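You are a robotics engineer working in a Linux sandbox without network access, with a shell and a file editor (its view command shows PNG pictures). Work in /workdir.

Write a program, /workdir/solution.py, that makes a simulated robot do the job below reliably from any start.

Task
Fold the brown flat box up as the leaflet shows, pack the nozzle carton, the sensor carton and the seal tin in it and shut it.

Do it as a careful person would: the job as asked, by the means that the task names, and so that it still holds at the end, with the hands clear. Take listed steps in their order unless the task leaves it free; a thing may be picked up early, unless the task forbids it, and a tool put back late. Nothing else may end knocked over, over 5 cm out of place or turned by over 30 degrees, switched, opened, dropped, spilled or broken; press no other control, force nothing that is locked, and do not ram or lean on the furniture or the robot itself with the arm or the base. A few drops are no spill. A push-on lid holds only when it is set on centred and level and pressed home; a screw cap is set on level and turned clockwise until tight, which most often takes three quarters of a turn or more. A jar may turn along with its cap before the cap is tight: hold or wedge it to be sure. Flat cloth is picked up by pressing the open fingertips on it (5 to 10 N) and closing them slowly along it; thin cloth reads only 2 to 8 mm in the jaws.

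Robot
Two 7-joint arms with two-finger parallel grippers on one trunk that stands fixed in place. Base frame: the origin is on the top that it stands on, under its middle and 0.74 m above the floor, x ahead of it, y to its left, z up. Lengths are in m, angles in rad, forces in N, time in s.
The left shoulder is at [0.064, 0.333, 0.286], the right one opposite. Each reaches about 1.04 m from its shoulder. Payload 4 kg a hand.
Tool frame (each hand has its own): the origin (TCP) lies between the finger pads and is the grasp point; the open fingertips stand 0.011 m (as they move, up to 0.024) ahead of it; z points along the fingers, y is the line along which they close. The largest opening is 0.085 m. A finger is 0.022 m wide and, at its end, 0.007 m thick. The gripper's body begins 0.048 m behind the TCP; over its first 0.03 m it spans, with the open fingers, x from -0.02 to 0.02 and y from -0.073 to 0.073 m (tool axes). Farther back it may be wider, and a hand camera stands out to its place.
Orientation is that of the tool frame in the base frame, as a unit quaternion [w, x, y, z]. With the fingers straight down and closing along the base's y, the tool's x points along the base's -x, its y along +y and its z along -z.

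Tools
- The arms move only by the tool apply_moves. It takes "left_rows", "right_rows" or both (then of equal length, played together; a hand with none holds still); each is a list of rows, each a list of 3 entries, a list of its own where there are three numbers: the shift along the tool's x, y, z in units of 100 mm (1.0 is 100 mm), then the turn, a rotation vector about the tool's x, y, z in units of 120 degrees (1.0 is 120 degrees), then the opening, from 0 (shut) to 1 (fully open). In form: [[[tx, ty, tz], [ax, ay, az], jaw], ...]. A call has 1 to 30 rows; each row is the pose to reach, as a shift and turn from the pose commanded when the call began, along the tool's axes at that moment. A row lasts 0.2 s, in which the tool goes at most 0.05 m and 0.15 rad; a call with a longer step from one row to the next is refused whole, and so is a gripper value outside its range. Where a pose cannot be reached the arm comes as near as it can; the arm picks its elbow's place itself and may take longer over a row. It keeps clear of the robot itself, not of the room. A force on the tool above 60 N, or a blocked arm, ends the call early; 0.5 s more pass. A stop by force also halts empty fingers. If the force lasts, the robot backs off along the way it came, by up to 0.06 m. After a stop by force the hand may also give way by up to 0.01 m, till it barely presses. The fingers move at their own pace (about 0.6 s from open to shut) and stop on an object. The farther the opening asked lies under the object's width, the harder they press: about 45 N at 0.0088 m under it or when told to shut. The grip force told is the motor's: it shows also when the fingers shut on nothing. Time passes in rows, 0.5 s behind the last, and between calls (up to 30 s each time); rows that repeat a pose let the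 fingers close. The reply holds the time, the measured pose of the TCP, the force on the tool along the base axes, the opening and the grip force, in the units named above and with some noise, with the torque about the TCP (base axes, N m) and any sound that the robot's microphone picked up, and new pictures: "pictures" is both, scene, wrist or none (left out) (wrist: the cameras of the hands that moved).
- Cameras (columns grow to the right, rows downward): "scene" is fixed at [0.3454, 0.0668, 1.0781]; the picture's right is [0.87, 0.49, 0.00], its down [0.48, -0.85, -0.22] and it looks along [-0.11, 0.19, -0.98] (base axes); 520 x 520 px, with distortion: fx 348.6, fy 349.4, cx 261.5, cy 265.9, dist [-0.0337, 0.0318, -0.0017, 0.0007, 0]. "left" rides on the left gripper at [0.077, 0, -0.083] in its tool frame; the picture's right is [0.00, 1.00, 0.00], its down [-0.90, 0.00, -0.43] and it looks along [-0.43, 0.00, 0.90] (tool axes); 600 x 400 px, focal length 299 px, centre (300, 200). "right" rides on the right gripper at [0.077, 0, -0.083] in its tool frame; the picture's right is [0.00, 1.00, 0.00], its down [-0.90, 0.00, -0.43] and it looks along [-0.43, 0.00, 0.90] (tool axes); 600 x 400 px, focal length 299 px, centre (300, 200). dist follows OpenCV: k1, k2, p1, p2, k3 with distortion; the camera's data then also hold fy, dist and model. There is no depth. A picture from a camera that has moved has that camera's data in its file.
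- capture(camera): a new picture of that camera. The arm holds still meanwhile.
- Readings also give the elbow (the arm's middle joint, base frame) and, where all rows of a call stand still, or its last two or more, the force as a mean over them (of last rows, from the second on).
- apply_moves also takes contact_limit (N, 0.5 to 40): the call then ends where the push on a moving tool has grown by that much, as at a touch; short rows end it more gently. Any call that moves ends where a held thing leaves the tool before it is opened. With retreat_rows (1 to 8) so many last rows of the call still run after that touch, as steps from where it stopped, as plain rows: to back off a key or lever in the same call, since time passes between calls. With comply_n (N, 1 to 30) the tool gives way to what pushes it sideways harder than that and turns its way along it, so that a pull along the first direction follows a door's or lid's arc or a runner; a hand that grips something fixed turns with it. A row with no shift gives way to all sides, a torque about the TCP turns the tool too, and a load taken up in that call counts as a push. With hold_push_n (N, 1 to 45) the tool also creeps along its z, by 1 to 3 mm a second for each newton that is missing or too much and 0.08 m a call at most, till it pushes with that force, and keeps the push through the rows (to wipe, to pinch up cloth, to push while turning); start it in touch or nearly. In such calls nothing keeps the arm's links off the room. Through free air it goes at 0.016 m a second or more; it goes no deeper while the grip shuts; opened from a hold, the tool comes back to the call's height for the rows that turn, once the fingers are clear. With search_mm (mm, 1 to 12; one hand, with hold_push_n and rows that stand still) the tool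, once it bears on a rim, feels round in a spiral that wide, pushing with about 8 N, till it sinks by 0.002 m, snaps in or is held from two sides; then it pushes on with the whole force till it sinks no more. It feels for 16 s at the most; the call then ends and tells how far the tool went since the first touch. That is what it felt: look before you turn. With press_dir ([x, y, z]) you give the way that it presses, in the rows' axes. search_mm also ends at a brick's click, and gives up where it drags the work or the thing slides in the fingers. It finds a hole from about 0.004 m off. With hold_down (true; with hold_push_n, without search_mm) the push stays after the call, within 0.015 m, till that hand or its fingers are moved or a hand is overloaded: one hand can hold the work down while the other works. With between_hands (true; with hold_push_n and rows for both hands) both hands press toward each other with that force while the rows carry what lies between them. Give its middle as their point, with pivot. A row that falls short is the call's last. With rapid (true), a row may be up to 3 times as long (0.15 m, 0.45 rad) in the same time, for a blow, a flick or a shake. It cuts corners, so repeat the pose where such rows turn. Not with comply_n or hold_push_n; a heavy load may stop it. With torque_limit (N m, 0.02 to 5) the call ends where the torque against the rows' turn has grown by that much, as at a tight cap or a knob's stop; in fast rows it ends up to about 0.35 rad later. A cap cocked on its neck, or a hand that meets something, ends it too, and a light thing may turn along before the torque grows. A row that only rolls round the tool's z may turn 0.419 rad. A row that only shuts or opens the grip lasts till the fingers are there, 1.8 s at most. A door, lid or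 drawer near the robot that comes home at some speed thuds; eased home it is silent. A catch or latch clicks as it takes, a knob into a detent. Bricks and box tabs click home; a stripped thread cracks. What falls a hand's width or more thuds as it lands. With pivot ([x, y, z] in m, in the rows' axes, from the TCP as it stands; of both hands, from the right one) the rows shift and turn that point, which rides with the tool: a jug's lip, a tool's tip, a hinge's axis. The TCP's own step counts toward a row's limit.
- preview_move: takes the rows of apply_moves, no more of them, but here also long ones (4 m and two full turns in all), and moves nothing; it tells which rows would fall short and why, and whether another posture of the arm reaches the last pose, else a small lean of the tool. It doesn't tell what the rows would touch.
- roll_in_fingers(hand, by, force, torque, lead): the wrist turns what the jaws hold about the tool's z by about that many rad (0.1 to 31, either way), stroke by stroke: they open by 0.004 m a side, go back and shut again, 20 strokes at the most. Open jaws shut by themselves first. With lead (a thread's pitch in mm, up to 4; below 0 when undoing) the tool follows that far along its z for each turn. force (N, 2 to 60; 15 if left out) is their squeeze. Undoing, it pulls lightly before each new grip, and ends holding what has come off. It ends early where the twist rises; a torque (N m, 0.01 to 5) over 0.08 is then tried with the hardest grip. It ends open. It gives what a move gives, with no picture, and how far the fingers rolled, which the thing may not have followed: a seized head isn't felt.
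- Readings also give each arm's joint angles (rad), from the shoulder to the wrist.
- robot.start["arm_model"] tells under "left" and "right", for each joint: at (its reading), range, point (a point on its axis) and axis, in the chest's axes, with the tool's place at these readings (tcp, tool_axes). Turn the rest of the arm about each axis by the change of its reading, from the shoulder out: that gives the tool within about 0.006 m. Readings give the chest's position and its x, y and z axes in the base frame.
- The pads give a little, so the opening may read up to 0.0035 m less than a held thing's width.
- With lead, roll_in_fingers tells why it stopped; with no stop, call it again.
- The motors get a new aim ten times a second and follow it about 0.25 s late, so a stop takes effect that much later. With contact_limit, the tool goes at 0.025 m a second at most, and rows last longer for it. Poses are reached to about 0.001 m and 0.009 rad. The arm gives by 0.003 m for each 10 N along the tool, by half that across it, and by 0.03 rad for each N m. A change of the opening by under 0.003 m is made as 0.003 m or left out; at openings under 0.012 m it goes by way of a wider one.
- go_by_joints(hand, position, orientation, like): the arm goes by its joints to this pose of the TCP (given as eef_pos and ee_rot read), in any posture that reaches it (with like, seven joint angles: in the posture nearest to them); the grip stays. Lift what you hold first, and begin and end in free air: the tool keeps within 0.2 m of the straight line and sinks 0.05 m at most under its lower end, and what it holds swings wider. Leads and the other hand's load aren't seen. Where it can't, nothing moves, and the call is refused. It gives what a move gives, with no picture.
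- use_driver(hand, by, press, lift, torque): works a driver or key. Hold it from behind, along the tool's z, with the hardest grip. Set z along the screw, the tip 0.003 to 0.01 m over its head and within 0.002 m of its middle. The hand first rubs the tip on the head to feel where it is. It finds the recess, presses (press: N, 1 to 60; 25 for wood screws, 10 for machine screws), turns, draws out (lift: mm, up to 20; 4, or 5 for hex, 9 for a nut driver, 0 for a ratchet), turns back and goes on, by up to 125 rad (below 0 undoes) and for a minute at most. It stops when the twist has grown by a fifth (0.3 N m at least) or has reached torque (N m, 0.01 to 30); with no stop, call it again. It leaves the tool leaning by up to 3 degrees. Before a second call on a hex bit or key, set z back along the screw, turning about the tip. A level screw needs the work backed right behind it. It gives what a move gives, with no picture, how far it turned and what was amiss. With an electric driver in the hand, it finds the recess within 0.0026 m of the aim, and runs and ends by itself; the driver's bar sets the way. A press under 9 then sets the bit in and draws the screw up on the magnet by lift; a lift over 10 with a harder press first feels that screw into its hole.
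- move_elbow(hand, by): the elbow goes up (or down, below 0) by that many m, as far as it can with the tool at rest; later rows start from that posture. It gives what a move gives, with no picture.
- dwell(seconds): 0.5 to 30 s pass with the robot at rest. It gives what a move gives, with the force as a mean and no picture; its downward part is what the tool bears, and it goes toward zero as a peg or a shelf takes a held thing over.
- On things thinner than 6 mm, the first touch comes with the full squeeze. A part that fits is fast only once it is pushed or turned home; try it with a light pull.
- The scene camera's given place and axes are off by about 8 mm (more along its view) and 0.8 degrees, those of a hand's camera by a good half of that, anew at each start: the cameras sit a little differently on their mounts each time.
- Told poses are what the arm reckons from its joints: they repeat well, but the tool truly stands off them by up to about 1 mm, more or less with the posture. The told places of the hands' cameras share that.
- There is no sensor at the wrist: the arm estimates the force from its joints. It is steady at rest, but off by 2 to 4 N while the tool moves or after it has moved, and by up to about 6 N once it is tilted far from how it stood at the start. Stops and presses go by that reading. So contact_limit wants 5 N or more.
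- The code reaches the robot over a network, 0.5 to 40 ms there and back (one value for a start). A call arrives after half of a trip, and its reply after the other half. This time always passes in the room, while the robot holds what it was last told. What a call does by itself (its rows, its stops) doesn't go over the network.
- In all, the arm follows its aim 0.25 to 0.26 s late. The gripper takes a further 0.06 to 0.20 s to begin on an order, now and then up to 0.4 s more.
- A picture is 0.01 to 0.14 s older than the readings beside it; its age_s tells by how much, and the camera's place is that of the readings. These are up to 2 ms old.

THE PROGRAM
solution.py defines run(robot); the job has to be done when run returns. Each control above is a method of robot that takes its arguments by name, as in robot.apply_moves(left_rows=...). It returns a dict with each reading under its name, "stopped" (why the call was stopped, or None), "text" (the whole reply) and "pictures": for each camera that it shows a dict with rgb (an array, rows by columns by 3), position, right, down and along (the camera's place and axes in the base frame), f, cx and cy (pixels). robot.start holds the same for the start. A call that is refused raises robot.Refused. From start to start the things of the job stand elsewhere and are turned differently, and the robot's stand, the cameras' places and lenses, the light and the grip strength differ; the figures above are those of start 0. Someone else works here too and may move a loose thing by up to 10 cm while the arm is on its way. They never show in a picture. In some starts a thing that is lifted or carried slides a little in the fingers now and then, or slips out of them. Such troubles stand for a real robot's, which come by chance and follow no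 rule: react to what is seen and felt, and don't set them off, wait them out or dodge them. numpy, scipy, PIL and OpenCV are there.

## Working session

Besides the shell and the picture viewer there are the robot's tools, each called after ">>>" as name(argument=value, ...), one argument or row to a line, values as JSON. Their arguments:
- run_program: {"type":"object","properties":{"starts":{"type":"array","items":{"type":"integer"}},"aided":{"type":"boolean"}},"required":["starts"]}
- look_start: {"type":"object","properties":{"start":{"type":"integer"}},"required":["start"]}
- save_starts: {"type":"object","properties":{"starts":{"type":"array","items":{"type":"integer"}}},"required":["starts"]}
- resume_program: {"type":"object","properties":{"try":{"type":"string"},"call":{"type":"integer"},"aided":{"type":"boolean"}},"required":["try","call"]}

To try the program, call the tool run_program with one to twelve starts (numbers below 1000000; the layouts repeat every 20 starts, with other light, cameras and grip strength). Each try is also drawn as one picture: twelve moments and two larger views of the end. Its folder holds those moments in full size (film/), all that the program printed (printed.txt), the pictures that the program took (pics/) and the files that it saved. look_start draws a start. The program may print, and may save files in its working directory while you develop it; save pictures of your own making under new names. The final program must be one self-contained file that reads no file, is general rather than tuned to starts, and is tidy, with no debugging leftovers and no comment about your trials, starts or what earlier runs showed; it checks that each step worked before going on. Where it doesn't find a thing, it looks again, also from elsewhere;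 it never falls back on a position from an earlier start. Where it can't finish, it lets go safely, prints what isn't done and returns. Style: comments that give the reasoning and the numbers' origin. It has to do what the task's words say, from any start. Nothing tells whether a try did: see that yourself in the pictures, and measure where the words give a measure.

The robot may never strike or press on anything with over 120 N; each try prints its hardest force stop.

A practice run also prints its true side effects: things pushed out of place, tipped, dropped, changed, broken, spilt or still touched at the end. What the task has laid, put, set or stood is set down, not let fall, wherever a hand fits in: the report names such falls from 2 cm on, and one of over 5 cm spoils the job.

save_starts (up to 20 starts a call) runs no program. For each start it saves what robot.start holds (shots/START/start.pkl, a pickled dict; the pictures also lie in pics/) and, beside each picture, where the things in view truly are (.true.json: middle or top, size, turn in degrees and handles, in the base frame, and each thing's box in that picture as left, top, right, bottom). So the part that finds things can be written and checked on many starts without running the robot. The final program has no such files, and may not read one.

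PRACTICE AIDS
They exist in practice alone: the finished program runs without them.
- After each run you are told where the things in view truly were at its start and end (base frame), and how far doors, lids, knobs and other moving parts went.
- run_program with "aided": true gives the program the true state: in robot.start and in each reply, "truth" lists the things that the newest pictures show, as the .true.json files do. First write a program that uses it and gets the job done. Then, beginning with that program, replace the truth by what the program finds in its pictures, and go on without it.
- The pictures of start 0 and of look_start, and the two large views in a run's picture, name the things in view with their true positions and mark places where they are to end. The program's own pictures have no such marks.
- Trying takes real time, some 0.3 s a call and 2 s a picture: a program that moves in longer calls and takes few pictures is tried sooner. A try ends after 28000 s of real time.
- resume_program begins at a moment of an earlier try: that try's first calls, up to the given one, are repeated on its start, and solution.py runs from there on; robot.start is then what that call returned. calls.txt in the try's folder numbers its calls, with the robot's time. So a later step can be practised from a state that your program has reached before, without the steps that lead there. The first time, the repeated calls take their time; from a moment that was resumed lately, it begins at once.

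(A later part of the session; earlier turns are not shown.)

```bash
cd /workdir; cat src/b_sight.py
```

```text
# ---------------------------------------------------------------------------------------------
# Sight. Each camera has its own colour cast, so colours are told against the bench's blue, by
# two ratios that shade leaves alone: "warm" is log(red / blue), "green" is green against both.
# Against the bench, card is 0.94 warm, anything white or grey about 0.5, the tin 0.55 green.
# ---------------------------------------------------------------------------------------------

def sample(image, uv):
    image = image.astype(np.uint8) if image.dtype == bool else image
    flat = np.asarray(uv, np.float32).reshape(-1, 2)
    padded = np.resize(flat, (-(-len(flat) // 1000), 1000, 2))  # remap takes fewer than 32767 rows
    return cv2.remap(image, padded, None, cv2.INTER_LINEAR, borderMode=cv2.BORDER_REPLICATE).ravel()[:len(flat)].reshape(uv.shape[:-1])


class Camera:
    def __init__(self):
        self.mount = np.zeros(6)  # its turn and shift from the told place, in its own axes
        self.blue = np.zeros(2)  # the bench's warm and green


def ring(x, y, z, radius):
    return np.array([x, y, z]) + radius * np.array([heading(a) for a in rad(range(0, 360, 15))])


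ROBOT_PARTS = [np.vstack([ring(0.06, y, 0, 0.05), ring(0.06, y, 0.2, 0.056), ring(0.06, y, 0.33, 0.07)]) for y in (0.33, -0.33)]
ROBOT_PARTS += [np.vstack([ring(0, 0, 0, 0.05), ring(0.02, 0, 0.085, 0.04), ring(-0.06, 0, 0.06, 0.03)]),
                np.vstack([ring(0.02, 0, 0.08, 0.022), ring(-0.06, 0, 0.38, 0.022)])]


BALL = unit([corner for corner in product((-1, 0, 1), repeat=3) if any(corner)]) * 1.1
LEAFLET = np.array([[depth, across, z] for depth, z in ((0, 0), (0.193, 0), (0.138, 0.265)) for across in (-0.215, 0.215)])


class View:
    """A picture of a hand's camera, taken with the fingers open."""

    def __init__(self, picture, camera):
        self.camera = camera
        self.axes = np.column_stack([picture[name] for name in ("right", "down", "along")])
        self.position = np.array(picture["position"])
        self.focal, self.centre = picture["f"], np.array([picture["cx"], picture["cy"]])
        red, green, blue = cv2.split(np.log(cv2.GaussianBlur(picture["rgb"].astype(np.float32), (0, 0), 0.7) + 4))
        self.ratios, self.light = (red - blue, green - (red + blue) / 2), (red + green + blue) / 3
        self.clear = np.zeros(self.light.shape, np.uint8)
        self.clear[3:245, 3:-3] = self.clear[245:385, 200:400] = 1  # the fingers fill the lower corners
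        for part in ROBOT_PARTS:
            self.fill(self.clear, part, 0)

    @property
    def eye(self):
        return self.position + self.axes @ self.camera.mount[3:]

    def project(self, points):
        local = (points - self.eye) @ (self.axes @ rot(self.camera.mount[:3]))
        return self.centre + self.focal * local[..., :2] / np.maximum(local[..., 2:], 0.01)

    def on_level(self, uv, height):
        ray = self.axes @ rot(self.camera.mount[:3]) @ [*(uv - self.centre) / self.focal, 1]
        return self.eye + ray * (height - self.eye[2]) / min(ray[2], -0.01)

    def fill(self, image, points, value):
        """Paints the convex body with these corners."""
        cv2.fillConvexPoly(image, cv2.convexHull(np.round(self.project(points) * 8).astype(np.int32)), value, shift=3)

    def hide(self, balls):
        for *middle, radius in balls[(balls[:, :3] - self.eye) @ self.axes[:, 2] > balls[:, 3] + 0.01]:
            self.fill(self.clear, middle + radius * BALL, 0)

    def shows(self, uv):
        return sample(self.clear, uv) > 0

    @property
    def warm(self):
        return self.ratios[0] - np.float32(self.camera.blue[0])

    @property
    def green(self):
        return self.ratios[1] - np.float32(self.camera.blue[1])

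    @property
    def bench(self):
        return (np.abs(self.warm) < 0.16) & (np.abs(self.green) < 0.1)

    @property
    def card(self):
        return (np.abs(self.warm - 0.92) < 0.22) & (np.abs(self.green - 0.04) < 0.06)


def grid(x_range, y_range, spacing, height=0.0):
    x, y = np.meshgrid(np.arange(*x_range, spacing), np.arange(*y_range, spacing), indexing="ij")
    return np.dstack([x, y, np.full_like(x, height)])


def learn_blue(camera, views):
    """Round the robot's foot the bench is the bluest thing of any size."""
    points = grid((0, 0.2), (-0.4, 0.4), 0.005).reshape(-1, 3)
    pixels = [(view, view.project(points)) for view in views]
    ratios = np.hstack([[sample(image, uv[view.shows(uv)]) for image in view.ratios] for view, uv in pixels if view.shows(uv).any()])
    camera.blue = np.median(ratios[:, np.abs(ratios[0] - np.percentile(ratios[0], 10)) < 0.15], axis=1)


class BenchPlan:
    """What any of the views shows at each spot of the bench's level. What stands up hides some, but adds no blue."""
    SPACING = 0.004

    def __init__(self, views):
        self.points = grid((-0.5, 0.7), (-0.95, 0.95), self.SPACING)
        self.blue, self.card, self.seen = np.zeros((3, *self.points.shape[:2]), bool)
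        for view in views:
            uv = view.project(self.points)
            shown = view.shows(uv)
            self.blue |= shown & (sample(view.bench, uv) > 0)
            self.card |= shown & (sample(view.card, uv) > 0)
            self.seen |= shown
        solid = cv2.morphologyEx(self.blue.astype(np.uint8), cv2.MORPH_OPEN, np.ones((4, 4), np.uint8))
        xs = self.points[solid.sum(axis=1) * self.SPACING > 0.3, 0, 0]
        ys = self.points[0, solid.sum(axis=0) * self.SPACING > 0.15, 1]
        if len(xs) < 50 or len(ys) < 50:
            raise Snag("the bench is not in view")
        # From beyond the bench's edge its blue side, 0.03 deep, shows too.
        eye = max((view.eye for view in views), key=lambda e: e[0])
        self.edges = xs[0], xs[-1] - max(eye[0] - xs[-1], 0) * 0.03 / eye[2], ys[0], ys[-1]
        x, y = self.points[..., 0], self.points[..., 1]
        self.inside = (x > xs[0]) & (x < xs[-1]) & (y > ys[0]) & (y < ys[-1])

    def cells(self, points):
        return ((points - self.points[0, 0]) / self.SPACING)[..., 1::-1]

    def match(self, field, points, weights, yaws):
        """The place at which the field, summed over these weighted points, is greatest, and that sum."""
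        coarse = cv2.blur(field.astype(np.float32), (3, 3))[::3, ::3]
        half = int(np.linalg.norm(points, axis=1).max() / self.SPACING / 3) + 1
        best = -np.inf, None
        for yaw in yaws:
            kernel = np.zeros((2 * half + 1,) * 2, np.float32)
            np.add.at(kernel, tuple(np.round(placed((0, 0, yaw), points)[:, :2].T / self.SPACING / 3).astype(int) + half), weights)
            score = cv2.filter2D(coarse, -1, kernel, borderType=cv2.BORDER_CONSTANT)
            if score.max() > best[0]:
                i, j = np.unravel_index(score.argmax(), score.shape)
                best = score.max(), np.array([*self.points[3 * i, 3 * j, :2], yaw])
        fine = cv2.GaussianBlur(field.astype(np.float32), (0, 0), 1.0)
        steps = np.vstack([np.zeros(3), np.diag([0.008, 0.008, 0.04])])
        fit = minimize(lambda place: -sample(fine, self.cells(placed(place, points))) @ weights, best[1],
                       method="Nelder-Mead", options={"initial_simplex": best[1] + steps, "xatol": 0.0003})
        return fit.x, -fit.fun

    def blank(self):
        points = grid((-0.15, 0.15), (-0.204, 0.34), 0.005).reshape(-1, 3)
        on_card = within_blank(points)
        field = self.inside * ((self.card & ~self.blue) * 1.0 - self.blue)
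        place, score = self.match(field, points, np.where(on_card, 1, -1) / len(points), rad(np.arange(0, 360, 4)))
        if score < 0.5:
            raise Snag("the flat box is not in view")
        return place

    def leaflet(self, box):
        """Its front edge lies on the bench, with bare bench or the blank before it, and the bench never shows behind."""
        points = grid((-0.04, 0.1), (-0.25, 0.25), 0.004).reshape(-1, 3) + [0.002, 0.002, 0]
        covered = (points[:, 0] > 0) & (np.abs(points[:, 1]) < 0.21)
        free = self.blue | within_blank(unplaced(box, self.points))
        field = self.inside * self.seen * np.where(free, -1.0, 1.0)
        weights = np.where(covered, 0.5 / covered.sum(), -0.5 / (~covered).sum())
        weights[covered & (points[:, 0] > 0.03)] *= 0.5
        yaws = rad(np.add.outer([0, 180], np.arange(-36, 37, 4)).ravel())
        place, score = self.match(field, points, weights, yaws)
        return place if score > 0.4 else (2, 0, 0)


def within_blank(points):
    mask = np.zeros((600, 600), np.uint8)  # in mm
    for panel in PANELS.values():
        cv2.fillPoly(mask, [np.round(panel.outline[:, :2] * 1000 + 250).astype(np.int32)], 1)
    return sample(mask, np.clip(points[..., :2] * 1000 + 250, 0, 599)) > 0


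EDGES = {name: along_outline(panel.outline, 0.005) for name, panel in PANELS.items()}


def faces(frames, place, name):
    """The outlines of a panel's two faces, in the base frame."""
    R, t = frames[name]
    return [placed(place, (PANELS[name].outline + Z * side * CARD / 2) @ R.T + t) for side in (1, -1)]


def drawn(view, place, frames):
    """The picture's mask of the card."""
    mask = np.zeros(view.light.shape, np.uint8)
    for name in PANELS:
        view.fill(mask, np.vstack(faces(frames, place, name)), 1)
    return mask


def silhouette(view, place, angles, reach, names=PANELS):
    """Pairs points of the card's outline (box frame) with where card truly meets bench, within reach pixels."""
    frames = panel_frames(angles)
    parts = [(EDGES[name][0] @ R.T + t, EDGES[name][1] @ R.T, np.tile(R[:, 2], (len(EDGES[name][0]), 1)))
             for name, (R, t) in frames.items() if name in names]
    points, along, normal = (np.vstack(part) for part in zip(*parts))

    def shift(way):
        return view.project(placed(place, points + 0.001 * way)) - uv

    uv = view.project(placed(place, points))
    out = unit(shift(along))[:, ::-1] * [1, -1]
    out *= np.sign((out * shift(np.cross(along, normal))).sum(axis=1, keepdims=True))
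    points = points + normal * CARD / 2 * np.sign((out * shift(normal)).sum(axis=1, keepdims=True))
    uv = view.project(placed(place, points))
    mask = drawn(view, place, frames)
    outer = view.shows(uv) & (sample(mask, uv[:, None] + out[:, None] * np.array([[2], [5]])).sum(axis=1) == 0)
    points, uv, out = points[outer], uv[outer], out[outer]
    if not len(points):
        return points, uv, out
    offsets = np.arange(-reach - 2, reach + 2.1, 0.5)
    warm = sample(view.warm, uv[:, None] + out[:, None] * offsets[:, None]) - 0.47
    crossing = (warm[:, 4:-5] > 0) & (warm[:, 5:-4] <= 0) & (warm[:, :-9] > 0.2) & (warm[:, 9:] < -0.27)
    first = np.where(crossing, np.abs(offsets[4:-5]), 99).argmin(axis=1) + 4
    found = crossing.any(axis=1)
    before, after = (warm[np.flatnonzero(found), first[found] + i] for i in (0, 1))
    offset = offsets[first[found]] + 0.5 * before / (before - after)
    return points[found], uv[found] + out[found] * offset[:, None], out[found]


def fit_place(views, place, angles, cameras=(), reaches=(10, 5, 3), names=PANELS):
    """Refines the box's place, and the mounts of these cameras with it. Returns it, with the count of good points."""
    def misses(values):
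        for i, camera in enumerate(cameras):
            camera.mount = values[3 + 6 * i:9 + 6 * i]
        gaps = [((view.project(placed(values[:3], points)) - uv) * out).sum(axis=1) for view, (points, uv, out) in zip(views, pairs)]
        # A mount is off by about 0.008 rad and 0.004 m; the place keeps to the guess where nothing shows.
        return np.concatenate(gaps + [values[3:] / np.tile([0.016] * 3 + [0.008] * 3, len(cameras)), (values[:3] - place) * 5])

    values = np.concatenate([place] + [camera.mount for camera in cameras])
    for reach in reaches:
        pairs = [silhouette(view, values[:3], angles, reach, names) for view in views]
        values = least_squares(misses, values, loss="cauchy", f_scale=reach / 5, x_scale=0.01, diff_step=None).x
    return values[:3], int((np.abs(misses(values)) < 1).sum())


def item_corners(name):
    length, width = ITEMS[name]
    outline = ring(0, 0, 0, width / 2) if name == "seal tin" else np.array(list(product((-1, 1), (-1, 1), [0]))) * [length, width, 0] / 2
    return np.vstack([outline, outline + Z * ITEM_HEIGHT])


def item_colours(view):
    """Where each item's own colour shows, and where anything but bench or card does."""
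    warm, green, bench = view.warm, view.green, view.bench
    weight = cv2.blur(bench.astype(np.float32), (81, 81))
    bright = (weight > 0.05) & (view.light - cv2.blur(view.light * bench, (81, 81)) / np.maximum(weight, 0.05) > 0.22)
    # Glare can wash the nozzle carton's deep blue out; it is then far brighter than the bench.
    own = {"seal tin": green > 0.25, "sensor carton": (green < -0.1) & (warm > 0.5),
           "nozzle carton": (np.abs(green) < 0.2) & ((warm < -0.22) | (bright & (warm < 0.3)))}
    print_ = cv2.morphologyEx(own["sensor carton"].astype(np.uint8), cv2.MORPH_CLOSE, np.ones((7, 7), np.uint8)) > 0
    return own, print_ | (~view.card & (~bench | bright))


def sightings(view, name, room, near=None):
    """The places at which this view may show the item, each with a score up to 1 for how well its outline fits."""
    own, foreign = item_colours(view)
    others = np.any([own[other] for other in ITEMS if other not in (name, "nozzle carton")], axis=0)
    field = np.where(foreign & ~others, 1, -1).astype(np.float32) * view.clear
    seeds = cv2.morphologyEx(own[name] * view.clear, cv2.MORPH_CLOSE, np.ones((5, 5), np.uint8))
    _, _, stats, middles = cv2.connectedComponentsWithStats(cv2.morphologyEx(seeds, cv2.MORPH_OPEN, np.ones((3, 3), np.uint8)))
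    found = []
    for area, middle in zip(stats[1:, 4], middles[1:]):
        seed = view.on_level(middle, ITEM_HEIGHT / 2)
        if not 1e-4 < area * (np.linalg.norm(seed - view.eye) / view.focal) ** 2 < 8e-3 or room.on_bench(seed) < 0:
            continue
        if near is not None and np.hypot(*(seed - near)[:2]) > 0.15:
            continue
        patch = grid((-0.09, 0.0905), (-0.09, 0.0905), 0.001) + seed
        image = sample(field, view.project(patch))
        slant = (seed - view.eye) / (seed - view.eye)[2]
        best = -1, None
        for yaw in rad(range(0, 1 if name == "seal tin" else 180, 3)):
            corners = placed((0, 0, yaw), item_corners(name))
            corners = corners - slant * (corners[:, 2:] - ITEM_HEIGHT / 2)
            body = np.zeros((121, 121), np.uint8)
            cv2.fillConvexPoly(body, cv2.convexHull(np.round(corners[:, 1::-1] * 8000 + 480).astype(np.int32)), 1, shift=3)
            rim = cv2.dilate(body, np.ones((11, 11), np.uint8)) - body
            score = cv2.matchTemplate(image, (0.6 * body / body.sum() - 0.4 * rim / rim.sum()).astype(np.float32), cv2.TM_CCORR)
            if score.max() > best[0]:
                i, j = np.unravel_index(score.argmax(), score.shape)
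                best = float(score.max()), np.array([*patch[i + 60, j + 60, :2], yaw])
        top = view.project(placed(best[1], grid((-0.025, 0.025), (-0.016, 0.016), 0.002, ITEM_HEIGHT)))
        white = (np.abs(sample(view.warm, top) - 0.5) < 0.15).mean()
        labelled = white > 0.15 and np.ptp(np.percentile(sample(view.light, top), [5, 90])) > 0.15
        if sample(others, top).mean() < 0.05 and (labelled or name != "nozzle carton"):
            found.append(best)
    return found
```

```bash
cd /workdir; cat dev/aided.py dev/mock.py dev/tplan.py dev/layouts.py dev/lib.py dev/t20.py
```

```text
import time
T0 = time.time()
def log(*a): print('[%3.0f]' % (time.time() - T0), *a, flush=True)
np.set_printoptions(precision=4, suppress=True, linewidth=200)
NAMES = {'right side': 'side+', 'left side': 'side-', 'right front ear': 'front ear+', 'left front ear': 'front ear-', 'right back ear': 'back ear+', 'left back ear': 'back ear-',
         'front wall': 'front', 'wall top': 'top', 'inner wall': 'inner', 'back wall': 'back', 'lid': 'lid', 'right lid wing': 'wing+', 'left lid wing': 'wing-', 'lid flap': 'flap'}
def read_truth(rep):
    place, angles, items, leaflet = None, {}, {}, None
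    T = {t['name'].replace('brown flat box', 'box').replace('box ', ''): t for t in rep.get('truth') or []}
    for n, t in T.items():
        if n in NAMES: angles[NAMES[n]] = t['now']
        if n in ITEMS: items[n] = np.array([*t['centre'][:2], rad(t['yaw'])])
        if n == 'leaflet':
            a = rad(t['yaw'] + 90); leaflet = np.array([*(np.array(t['centre'][:2]) - 0.0965 * heading(a)[:2]), a])
    if 'box' in T:
        t = T['box']; A = [np.zeros(2)]; B = [np.array(t['centre'][:2])]
        fr = panel_frames(angles)
        for n, k in NAMES.items():
            if n in T and (PANELS[k].parent == 'base' or PANELS[k].parent in angles and k in ('lid', 'top') or (k in ('flap', 'wing+', 'wing-') and 'lid' in angles and 'back' in angles)):
                R, s = fr[k]; A.append((R @ PANELS[k].crease + s)[:2]); B.append(np.array(T[n]['pivot'][:2]))
        A, B = np.array(A), np.array(B); yaw = rad(t['yaw'])
        if len(A) > 2:
            a, b = A - A.mean(0), B - B.mean(0)
            yaw += np.clip(wrap(np.arctan2((a[:, 0] * b[:, 1] - a[:, 1] * b[:, 0]).sum(), (a * b).sum()) - yaw), -rad(0.5), rad(0.5))
        c = B.mean(0) - (rot(Z * yaw)[:2, :2] @ A.mean(0))
        place = np.array([*c, yaw])
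        if t.get('tilt'): log('   TILT', t['tilt'])
    return place, angles, items, leaflet
def fmt(angles): return ' '.join('%s=%.0f' % (k.replace(' ', '_'), v) for k, v in sorted(angles.items()) if abs(v) > 1.5)

def view_pose(eye, target, camera_side):
    along = unit(np.asarray(target, float) - eye)
    down = -np.asarray(camera_side, float); down = unit(down - along * (down @ along))
    a = rad(13); Ct = np.column_stack([[0, 1, 0], [-np.cos(a), 0, -np.sin(a)], [-np.sin(a), 0, np.cos(a)]])
    R = np.column_stack([np.cross(down, along), down, along]) @ Ct.T
    return np.asarray(eye) - R @ np.array([0.077, 0, -0.083]), R

class Aided(Job):
    def take(self, rep):
        place, angles, items, leaflet = read_truth(rep)
        if place is not None: self.place = place
        self.angles.update(angles); self.room.items.update(items)
        if leaflet is not None: self.room.leaflet = leaflet
        return angles
    watched = ()
    def __init__(self, robot):
        super().__init__(robot); self.arms.on_pause = self.on_pause; self.name = ''
    def on_pause(self, hand):
        a = self.arms
        log('   pause #%d' % self.robot.n, unplaced(self.place, a.measured(hand)[0]), 'give', a.measured(hand)[0] - a.p[hand], a.force(hand), a.opening(hand), a.sounds)
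        if any(w == self.name for w in self.peeked): self.peek('', hand)
    peeked = ()
    def watch(self, name, on):
        self.name = name
        on = on and any(w in name for w in self.watched)
        self.arms.batch = 5 if on else 30; self.robot.loud = on
    def peek(self, tag, hand=None):
        seen = {}
        for c in ('left', 'right', 'scene'):
            if c == 'scene' or self.arms.p[c][2] < 0.3: seen.update(read_truth(self.robot.capture(camera=c))[1])
        log('   peek #%d' % self.robot.n, tag, fmt(seen))
    def look(self, hand):
        self.arms.park(OTHER[hand]); self.arms.rise(hand)
        c = placed(self.place, [0, 0.06, 0])
        R = downward(X); p = np.array([max(c[0] + 0.03, 0.25), c[1], HIGH])
        if np.hypot(*(p - SHOULDER[hand])[:2]) < 0.26: p[0] = 0.32
        self.arms.swing(hand, p, R)
        self.take(self.robot.capture(camera=hand))
        log('   look #%d t=%.0f' % (self.robot.n, self.arms.reading['time']), self.place, fmt(self.angles), self.arms.sounds); self.arms.sounds = ''

class Timed:
    def __init__(s, r): s.r = r; s.start = r.start; s.Refused = r.Refused; s.t = r.start['time']; s.n = 0; s.loud = False
    def __getattr__(s, k):
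        f = getattr(s.r, k)
        def g(**kw):
            t = time.time(); rep = f(**kw); s.n += 1
            rows = kw.get('left_rows') or kw.get('right_rows') or []
            h = 'left' if 'left_rows' in kw else 'right'
            if s.loud and 'time' in rep:
                log('      #%d' % s.n, k, h if rows else '', len(rows), 'sim %.1f real %.1f' % (rep['time'] - s.t, time.time() - t), rep.get(h + '_eef_pos') if rows else '', rep.get(h + '_contact_force') if rows else '', rep.get(h + '_finger_gap') if rows else '')
            for line in rep['text'].split('\n'):
                if 'out of reach' in line or 'heard' in line or 'stopped' in line: log('   !! #%d' % s.n, line[:230])
            s.t = rep.get('time', s.t)
            return rep
        return g

def trace(job, hand, ways, R, names=('front', 'top', 'inner'), cams=None, extra=False):
    a = job.arms
    for p, gap, step in ways:
        a.go(hand, p, R, gap, step or 0.04)
        seen = {}
        for c in cams or (hand,):
            seen.update(read_truth(job.robot.capture(camera=c))[1])
        m = a.measured(hand)[0]
        log('  #%d' % job.robot.n, unplaced(job.place, m), 'give', ((m - a.p[hand]) * 1000).round(1), a.force(hand), a.opening(hand), ' '.join('%s=%s' % (n, round(seen[n]) if n in seen else '?') for n in names), a.sounds)
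        a.sounds = ''
def resumed(robot, bench=(-0.3, 0.36, -0.6, 0.6), leaflet=(-0.1, 0, np.pi)):
    robot = Timed(robot)
    job = Aided(robot)
    job.room.leaflet = leaflet; job.room.bench = bench
    for c in ('scene', 'right', 'left'): job.take(robot.capture(camera=c))
    log(job.place, fmt(job.angles))
    return job
"""Kinematic stand-in for the robot: checks row limits, no physics."""
import pickle, json, glob, numpy as np, copy
from scipy.spatial.transform import Rotation as Rot
class Refused(Exception): pass
class Mock:
    Refused = Refused
    def __init__(s, n):
        s.start = pickle.load(open(f'/workdir/shots/{n}/start.pkl', 'rb'))
        s.start['truth'] = [t for f in glob.glob(f'/workdir/shots/{n}/pics/*.true.json') for t in json.load(open(f))['things']]
        s.r = {k: v for k, v in s.start.items() if k not in ('pictures', 'truth')}
        s.r.update(stopped=None, text=''); s.rows = 0; s.calls = 0; s.shots = 0; s.log = []
    def pose(s, h):
        w, x, y, z = s.r[h + '_ee_rot']; return np.array(s.r[h + '_eef_pos']), Rot.from_quat([x, y, z, w])
    def apply_moves(s, left_rows=None, right_rows=None, **kw):
        json.dumps([left_rows, right_rows, kw])
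        for h, rows in (('left', left_rows), ('right', right_rows)):
            if not rows: continue
            assert len(rows) <= 30
            p0, R0 = s.pose(h); p, R = p0, R0
            for t, a, g in rows:
                p1 = p0 + R0.apply(np.array(t) * 0.1); R1 = R0 * Rot.from_rotvec(np.array(a) * np.radians(120))
                assert np.linalg.norm(p1 - p) <= 0.0501 and (R.inv() * R1).magnitude() <= 0.1501, (np.linalg.norm(p1 - p), (R.inv() * R1).magnitude())
                assert 0 <= g <= 1, g
                p, R = p1, R1; s.log.append((h, p, R.as_matrix(), g * 0.085))
            x, y, z, w = R.as_quat(); s.r[h + '_eef_pos'] = p.tolist(); s.r[h + '_ee_rot'] = [w, x, y, z]; s.r[h + '_finger_gap'] = g * 0.085
            s.rows += len(rows); s.r['time'] += 0.2 * len(rows) + 0.5
        s.calls += 1
        return dict(s.r)
    def dwell(s, seconds): s.r['time'] += seconds; return dict(s.r)
    def go_by_joints(s, **kw): json.dumps(kw); s.r['time'] += 2; return dict(s.r)
    def capture(s, camera):
        s.shots += 1
        return {'pictures': {camera: s.start['pictures'][camera]}, 'truth': s.start['truth'], 'text': '', 'stopped': None}
import sys, time; sys.path.insert(0,'/workdir/dev')
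for f in ('a_geometry','b_sight','c_plan','d_job'): exec(open(f'/workdir/src/{f}.py').read())
exec(open('/workdir/dev/aided.py').read().split('def view_pose')[0])
import mock; from layouts import *
class Dry(Job):
    def look(self, moving=()):
        self.box_views()
    def view(self, hand):
        self.robot.shots += 1
        class V: eye = self.arms.p[hand] + self.arms.R[hand] @ LENS
        return V
    def note_item(self, *a): return True
    def hold_down(self, hand, stroke, force=28): self.hover(hand, stroke); self.arms.follow(hand, *self.in_world(stroke))
    def lift(self, hand, stroke, outward): self.arms.follow(hand, *self.in_world(stroke))
    def fold(self, name, plan):
        self.out.append('%s(%s%.0f)' % (name.replace('front ', 'f').replace('back ', 'b'), plan.hand[0], plan.score * 1000)); super().fold(name, plan)
        a = self.angles
        if name in SIDES: a[name] = 91; a['front ear' + name[-1]] = a['back ear' + name[-1]] = -41
        elif name in EARS: a[name] = 85
        elif name in FRONT_EDGES: a['front'] = 23
        elif name == 'inner': a.update(front=90, top=79, inner=100)
        elif name in WINGS: a[name] = 94
        elif name == 'flap': a[name] = 60
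        elif name == 'back': a[name] = 22
        else: a.update(back=88, lid=93, flap=87)
    def slide(self, plan, end):
        self.out.append('SLIDE[%.0f %.0f %.0f|%s%.0f]' % (end[0] * 1000, end[1] * 1000, np.degrees(wrap(2 * end[2]) / 2), plan.hand[0], plan.score * 1000)); super().slide(plan, end)
        for n in self.inbox: self.room.items[n] = self.slot(n, end)
    def carry(self, name, plan):
        self.out.append('%s%s(%s%.0f)' % (name[:4].upper(), '' if floor_at(self.place, self.angles, plan.target) else '>[%.0f %.0f]' % tuple(plan.target[:2] * 1000), plan.hand[0], plan.score * 1000))
        self.arms.opening = lambda h: ITEMS[name][1]; super().carry(name, plan)
        if self.packed(name): self.inbox.append(name)
route0 = Arms.route
def route(self, hand, a, b, gap):
    r = route0(self, hand, a, b, gap)
    if r[0] < -0.003 and a[0][2] > 0.3: job.out.append('!route%.0f' % (r[0] * 1000))
    return r
Arms.route = route
for n in [int(a) for a in sys.argv[1:]] or range(20):
    fold_for.cache_clear(); roll_for.cache_clear()
    robot = mock.Mock(n); job = Dry(robot); job.out = []; job.inbox = []; t = time.time()
    job.place, _, items, leaf = read_truth(robot.start)
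    job.room.items = {**items, **{k: np.array(v) for k, v in EXTRA.get(n, {}).items()}}; job.room.leaflet = LEAF.get(n, leaf); job.room.bench = BENCH[n]
    for h in HANDS: job.arms.p[h], job.arms.R[h] = from_polar(h, [0.4 * np.sign(SHOULDER[h][1]), .33, HIGH, 0, 0, 0])
    for h in HANDS:
        robot.r[h + '_eef_pos'] = job.arms.p[h]; x, y, z, w = Rotation.from_matrix(job.arms.R[h]).as_quat(); robot.r[h + '_ee_rot'] = [w, x, y, z]
    job.arms.balls = lambda h: arm_balls(h, job.arms.p[h], job.arms.R[h], job.arms.gap[h])
    p0 = job.place
    try:
        for i in range(45):
            names, later = job.due()
            if not names: break
            job.step(names, later)
    except (GiveUp, Snag) as e: job.out.append('*** ' + str(e))
    print(n, '[%.0f %.0f %.0f]' % (p0[0] * 1000, p0[1] * 1000, np.degrees(p0[2])), ' '.join(job.out), '| sim %.0f cpu %.0f pics %d' % (robot.r['time'], time.time() - t, robot.shots), flush=True)
# dev only: rough bench / leaflet per layout for the offline mock
BENCH = {0:(-.372,.312,-.41,.814),10:(-.268,.412,-.806,.422),11:(-.468,.214,-.406,.814),12:(-.1,.58,-.806,.418),13:(-.276,.408,-.41,.814),16:(-.052,.632,-.754,.466),3:(-.052,.632,-.758,.466),5:(-.052,.632,-.562,.662),7:(-.1,.584,-.81,.418),
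 1:(-.052,.632,-.758,.466),2:(-.33,.358,-.61,.61),4:(-.052,.632,-.65,.57),6:(-.052,.632,-.56,.66),8:(-.052,.632,-.76,.46),9:(-.06,.63,-.65,.6),14:(-.06,.63,-.76,.46),15:(-.27,.41,-.41,.81),17:(-.052,.632,-.65,.58),18:(-.052,.632,-.7,.5),19:(-.052,.632,-.7,.5)}
LEAF = {0:(-.118,.198,3.141),10:(-.016,-.307,3.09),11:(-.196,.204,3.438),13:(-.013,.274,3.077),2:(-.0715,-.068,3.159),15:(-.015,.26,3.2)}
EXTRA = {2:{'sensor carton':(0.25,0.52,0.5)},5:{'seal tin':(0.166,0.499,0)},12:{'nozzle carton':(0.005,0.18,-2.93),'seal tin':(0.108,0.132,0)}}
import pickle, sys, glob, time
for f in ('a_geometry','b_sight','c_plan'): exec(open(f'/workdir/src/{f}.py').read())
class Job: pass
exec(open('/workdir/dev/aided.py').read())
def close_lid(job, hand='left', holder='right', loud=True):
    arms = job.arms
    Rh = downward(-Y, 22, -14)
    def tucker(y, z): return (*W(job, np.array([0.0, y, z + FINGER * abs(Rh[2, 1])]) + Rh[:, 0] * PAD - tip(0) * Rh[:, 2], Rh), 0.0)
    p, Rw, _ = tucker(-0.077, 0.0546)
    arms.go(holder, arms.p[holder] + Z * 0.02, step=0.005)
    arms.go(holder, p + Z * 0.006, Rw); arms.go(holder, p - Z * 0.010, step=0.004); log('hold', arms.force(holder))
    R = downward(Y, 0, 12)
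    def pose(y, z): return (*W(job, np.array([0, y + PAD, z + FINGER * abs(R[2, 1])]) - tip(0) * R[:, 2], R), 0.0)
    arc = lambda a, r, low: pose(0.0815 + r * np.cos(rad(a)), r * np.sin(rad(a)) - low)
    p, Rw, _ = arc(15, 0.225, 0.02)
    arms.swing(hand, np.array([p[0], p[1], HIGH]), Rw, 0.0); arms.go(hand, p)
    for a in (20, 30, 40, 50, 60, 70, 80, 90):
        arms.go(hand, *arc(a, 0.201, 0.024), step=0.01)
    lid = lambda l: pose(*on_lid(90, l, np.interp(l, [12, 55], [0.125, 0.08]))[1:])
    for l in (12, 22, 32, 40, 50):
        arms.go(hand, *lid(l), step=0.008)
    rep(job, hand, (90, l), (holder, 'scene'))
    def flap_tip(l, f, under):
        Rf, t = panel_frames({'back': 90, 'lid': l, 'flap': f})['flap']
        q = Rf @ (PANELS['flap'].crease + Y * 0.0406 - Z * CARD / 2) + t
        return tucker(q[1] + under * np.tan(rad(22)), q[2] - under)
    arms.go(holder, *tucker(-0.08, 0.060), step=0.005); arms.go(holder, *tucker(-0.108, 0.075), step=0.01)
    rep(job, hand, 'holder off', (holder, 'scene'))
    for l in (60, 68): arms.go(hand, *lid(l), step=0.005)
    rep(job, hand, (90, l), (holder, 'scene'))
    for f in (50, 60, 70, 80, 90, 98, 103):
        arms.go(holder, *flap_tip(68, f, 0.009), step=0.004)
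        if f in (70, 90, 103): rep(job, holder, ('tuck', f), (holder, 'scene'))
    for l in (75, 79, 83):
        arms.go(hand, *lid(l), step=0.003, contact_limit=15); rep(job, hand, (90, l), (holder, 'scene'))
    arms.go(holder, *tucker(-0.10, 0.065), step=0.005); rep(job, hand, 'tucker off', (holder, 'scene'))
    for l in (87, 90):
        arms.go(hand, *lid(l), step=0.003, contact_limit=15); rep(job, hand, (90, l), (holder, 'scene'))
    for _ in range(2):
        arms.go(hand, arms.p[hand] - Z * 0.004, step=0.003); rep(job, hand, 'pressed', (holder, 'scene'))
    arms.go(hand, arms.p[hand] + Z * 0.08, step=0.005); rep(job, hand, 'free', (holder, 'scene'))
    job.robot.dwell(seconds=20); rep(job, hand, 'later')
def run(robot):
    job = resumed(robot); arms = job.arms
    close_lid(job)
```

```bash
cd /workdir; df -h . | tail -1; du -sh runs; ls runs | tail -5; ls runs/053_start0 runs/053_start0/pics | head -30; cat dev/survey1.py; python3 - <<'E'
import json,glob
f=sorted(glob.glob('/workdir/shots/4/pics/*scene*.true.json'))[0]
for t in json.load(open(f))['things'][:7]: print(t)
E
```

```text
/dev/vda        252G  2.1G   80G   3% /
691M	runs
053_start13
053_start16
053_start3
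053_start5
053_start7
runs/053_start0:
calls.txt
film
film.png
pics
printed.txt
shots.pkl
solution.py

runs/053_start0/pics:
000_left.json
000_left.png
000_right.json
000_right.png
000_scene.json
000_scene.png
009_left.json
009_left.png
011_left.json
011_left.png
013_left.json
013_left.png
016_left.json
016_left.png
018_left.json
018_left.png
021_left.json
021_left.png
023_left.json
023_left.png

import pickle
def run(robot):
    robot = Timed(robot)
    job = Aided(robot); arms = job.arms
    job.take(robot.start)
    shots = [('start', c, p, robot.start['truth']) for c, p in robot.start['pictures'].items()]
    def shoot(tag, cam):
        rep = robot.capture(camera=cam); job.take(rep)
        shots.append((tag, cam, rep['pictures'][cam], rep['truth'], {h: arms.measured(h) for h in HANDS}, {h: arms.reading[h + '_elbow'] for h in HANDS}))
    job.start()
    for hand in HANDS:
        s = np.sign(SHOULDER[hand][1])
        for i, (x, y, lean) in enumerate([(0.30, 0.50, 10), (0.32, 0.48, -25), (0.30, 0.14, -25), (0.26, 0.13, 15)]):
            arms.swing(hand, np.array([x, s * y, 0.45]), downward(X, lean), OPEN)
            shoot('V%d' % i, hand)
        middle = placed(job.place, [0, 0.05, 0])
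        for i, roll in enumerate((-65, 0, 65)):
            d = middle - SHOULDER[hand]
            a = np.clip(np.arctan2(d[1], d[0]), -0.7, 0.7) + rad(roll)
            p = middle + heading(a) * 0.02 + Z * HIGH
            p[0] = max(p[0], 0.13)
            out = p - SHOULDER[hand]; out[2] = 0
            if np.linalg.norm(out) < 0.22: p += unit(out) * (0.22 - np.linalg.norm(out))
            try:
                arms.swing(hand, p, downward(heading(a)))
                shoot('C%d' % i, hand)
            except Exception as e:
                log('FAIL', hand, i, e)
        arms.park(hand)
    shoot('parked', 'scene')
    pickle.dump(shots, open('shots.pkl', 'wb'))
    log('done', arms.reading['time'])
{'name': 'brown flat box', 'centre': [0.154, 0.076, 0.002], 'size': [0.173, 0.163, 0.003], 'yaw': -179.0, 'tilt': 0, 'foot_top_z': [0.0, 0.003], 'box': [224, 288, 313, 369]}
{'name': 'nozzle carton', 'centre': [0.256, 0.361, 0.01], 'size': [0.075, 0.044, 0.02], 'yaw': -96.0, 'tilt': 0, 'foot_top_z': [0.0, 0.02], 'box': [176, 235, 208, 264]}
{'name': 'brown flat box inside', 'top': [0.154, 0.074, 0.003], 'size': [0.146, 0.126], 'yaw': -179.0}
{'name': 'sensor carton', 'centre': [0.161, -0.355, 0.01], 'size': [0.085, 0.034, 0.02], 'yaw': 72.0, 'tilt': 0, 'foot_top_z': [0.0, 0.02], 'box': [414, 391, 449, 417]}
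{'name': 'seal tin', 'centre': [0.158, 0.362, 0.01], 'size': [0.051, 0.051, 0.02], 'yaw': 157.0, 'tilt': 0, 'foot_top_z': [0.0, 0.02], 'box': [167, 269, 182, 290]}
{'name': 'leaflet', 'centre': [0.433, 0.003, 0.133], 'size': [0.42, 0.193, 0.265], 'yaw': -103.0, 'tilt': 0, 'foot_top_z': [0.0, 0.265], 'box': [257, 137, 449, 329]}
{'name': 'brown flat box left side', 'centre': [0.266, 0.077, 0.002], 'moves': 'turns', 'axis': [0.01, -1.0, 0.0], 'pivot': [0.241, 0.077, 0.002], 'now': 0.0, 'shut_open': [90.0, 0.0], 'box': [257, 273, 319, 315]}
```

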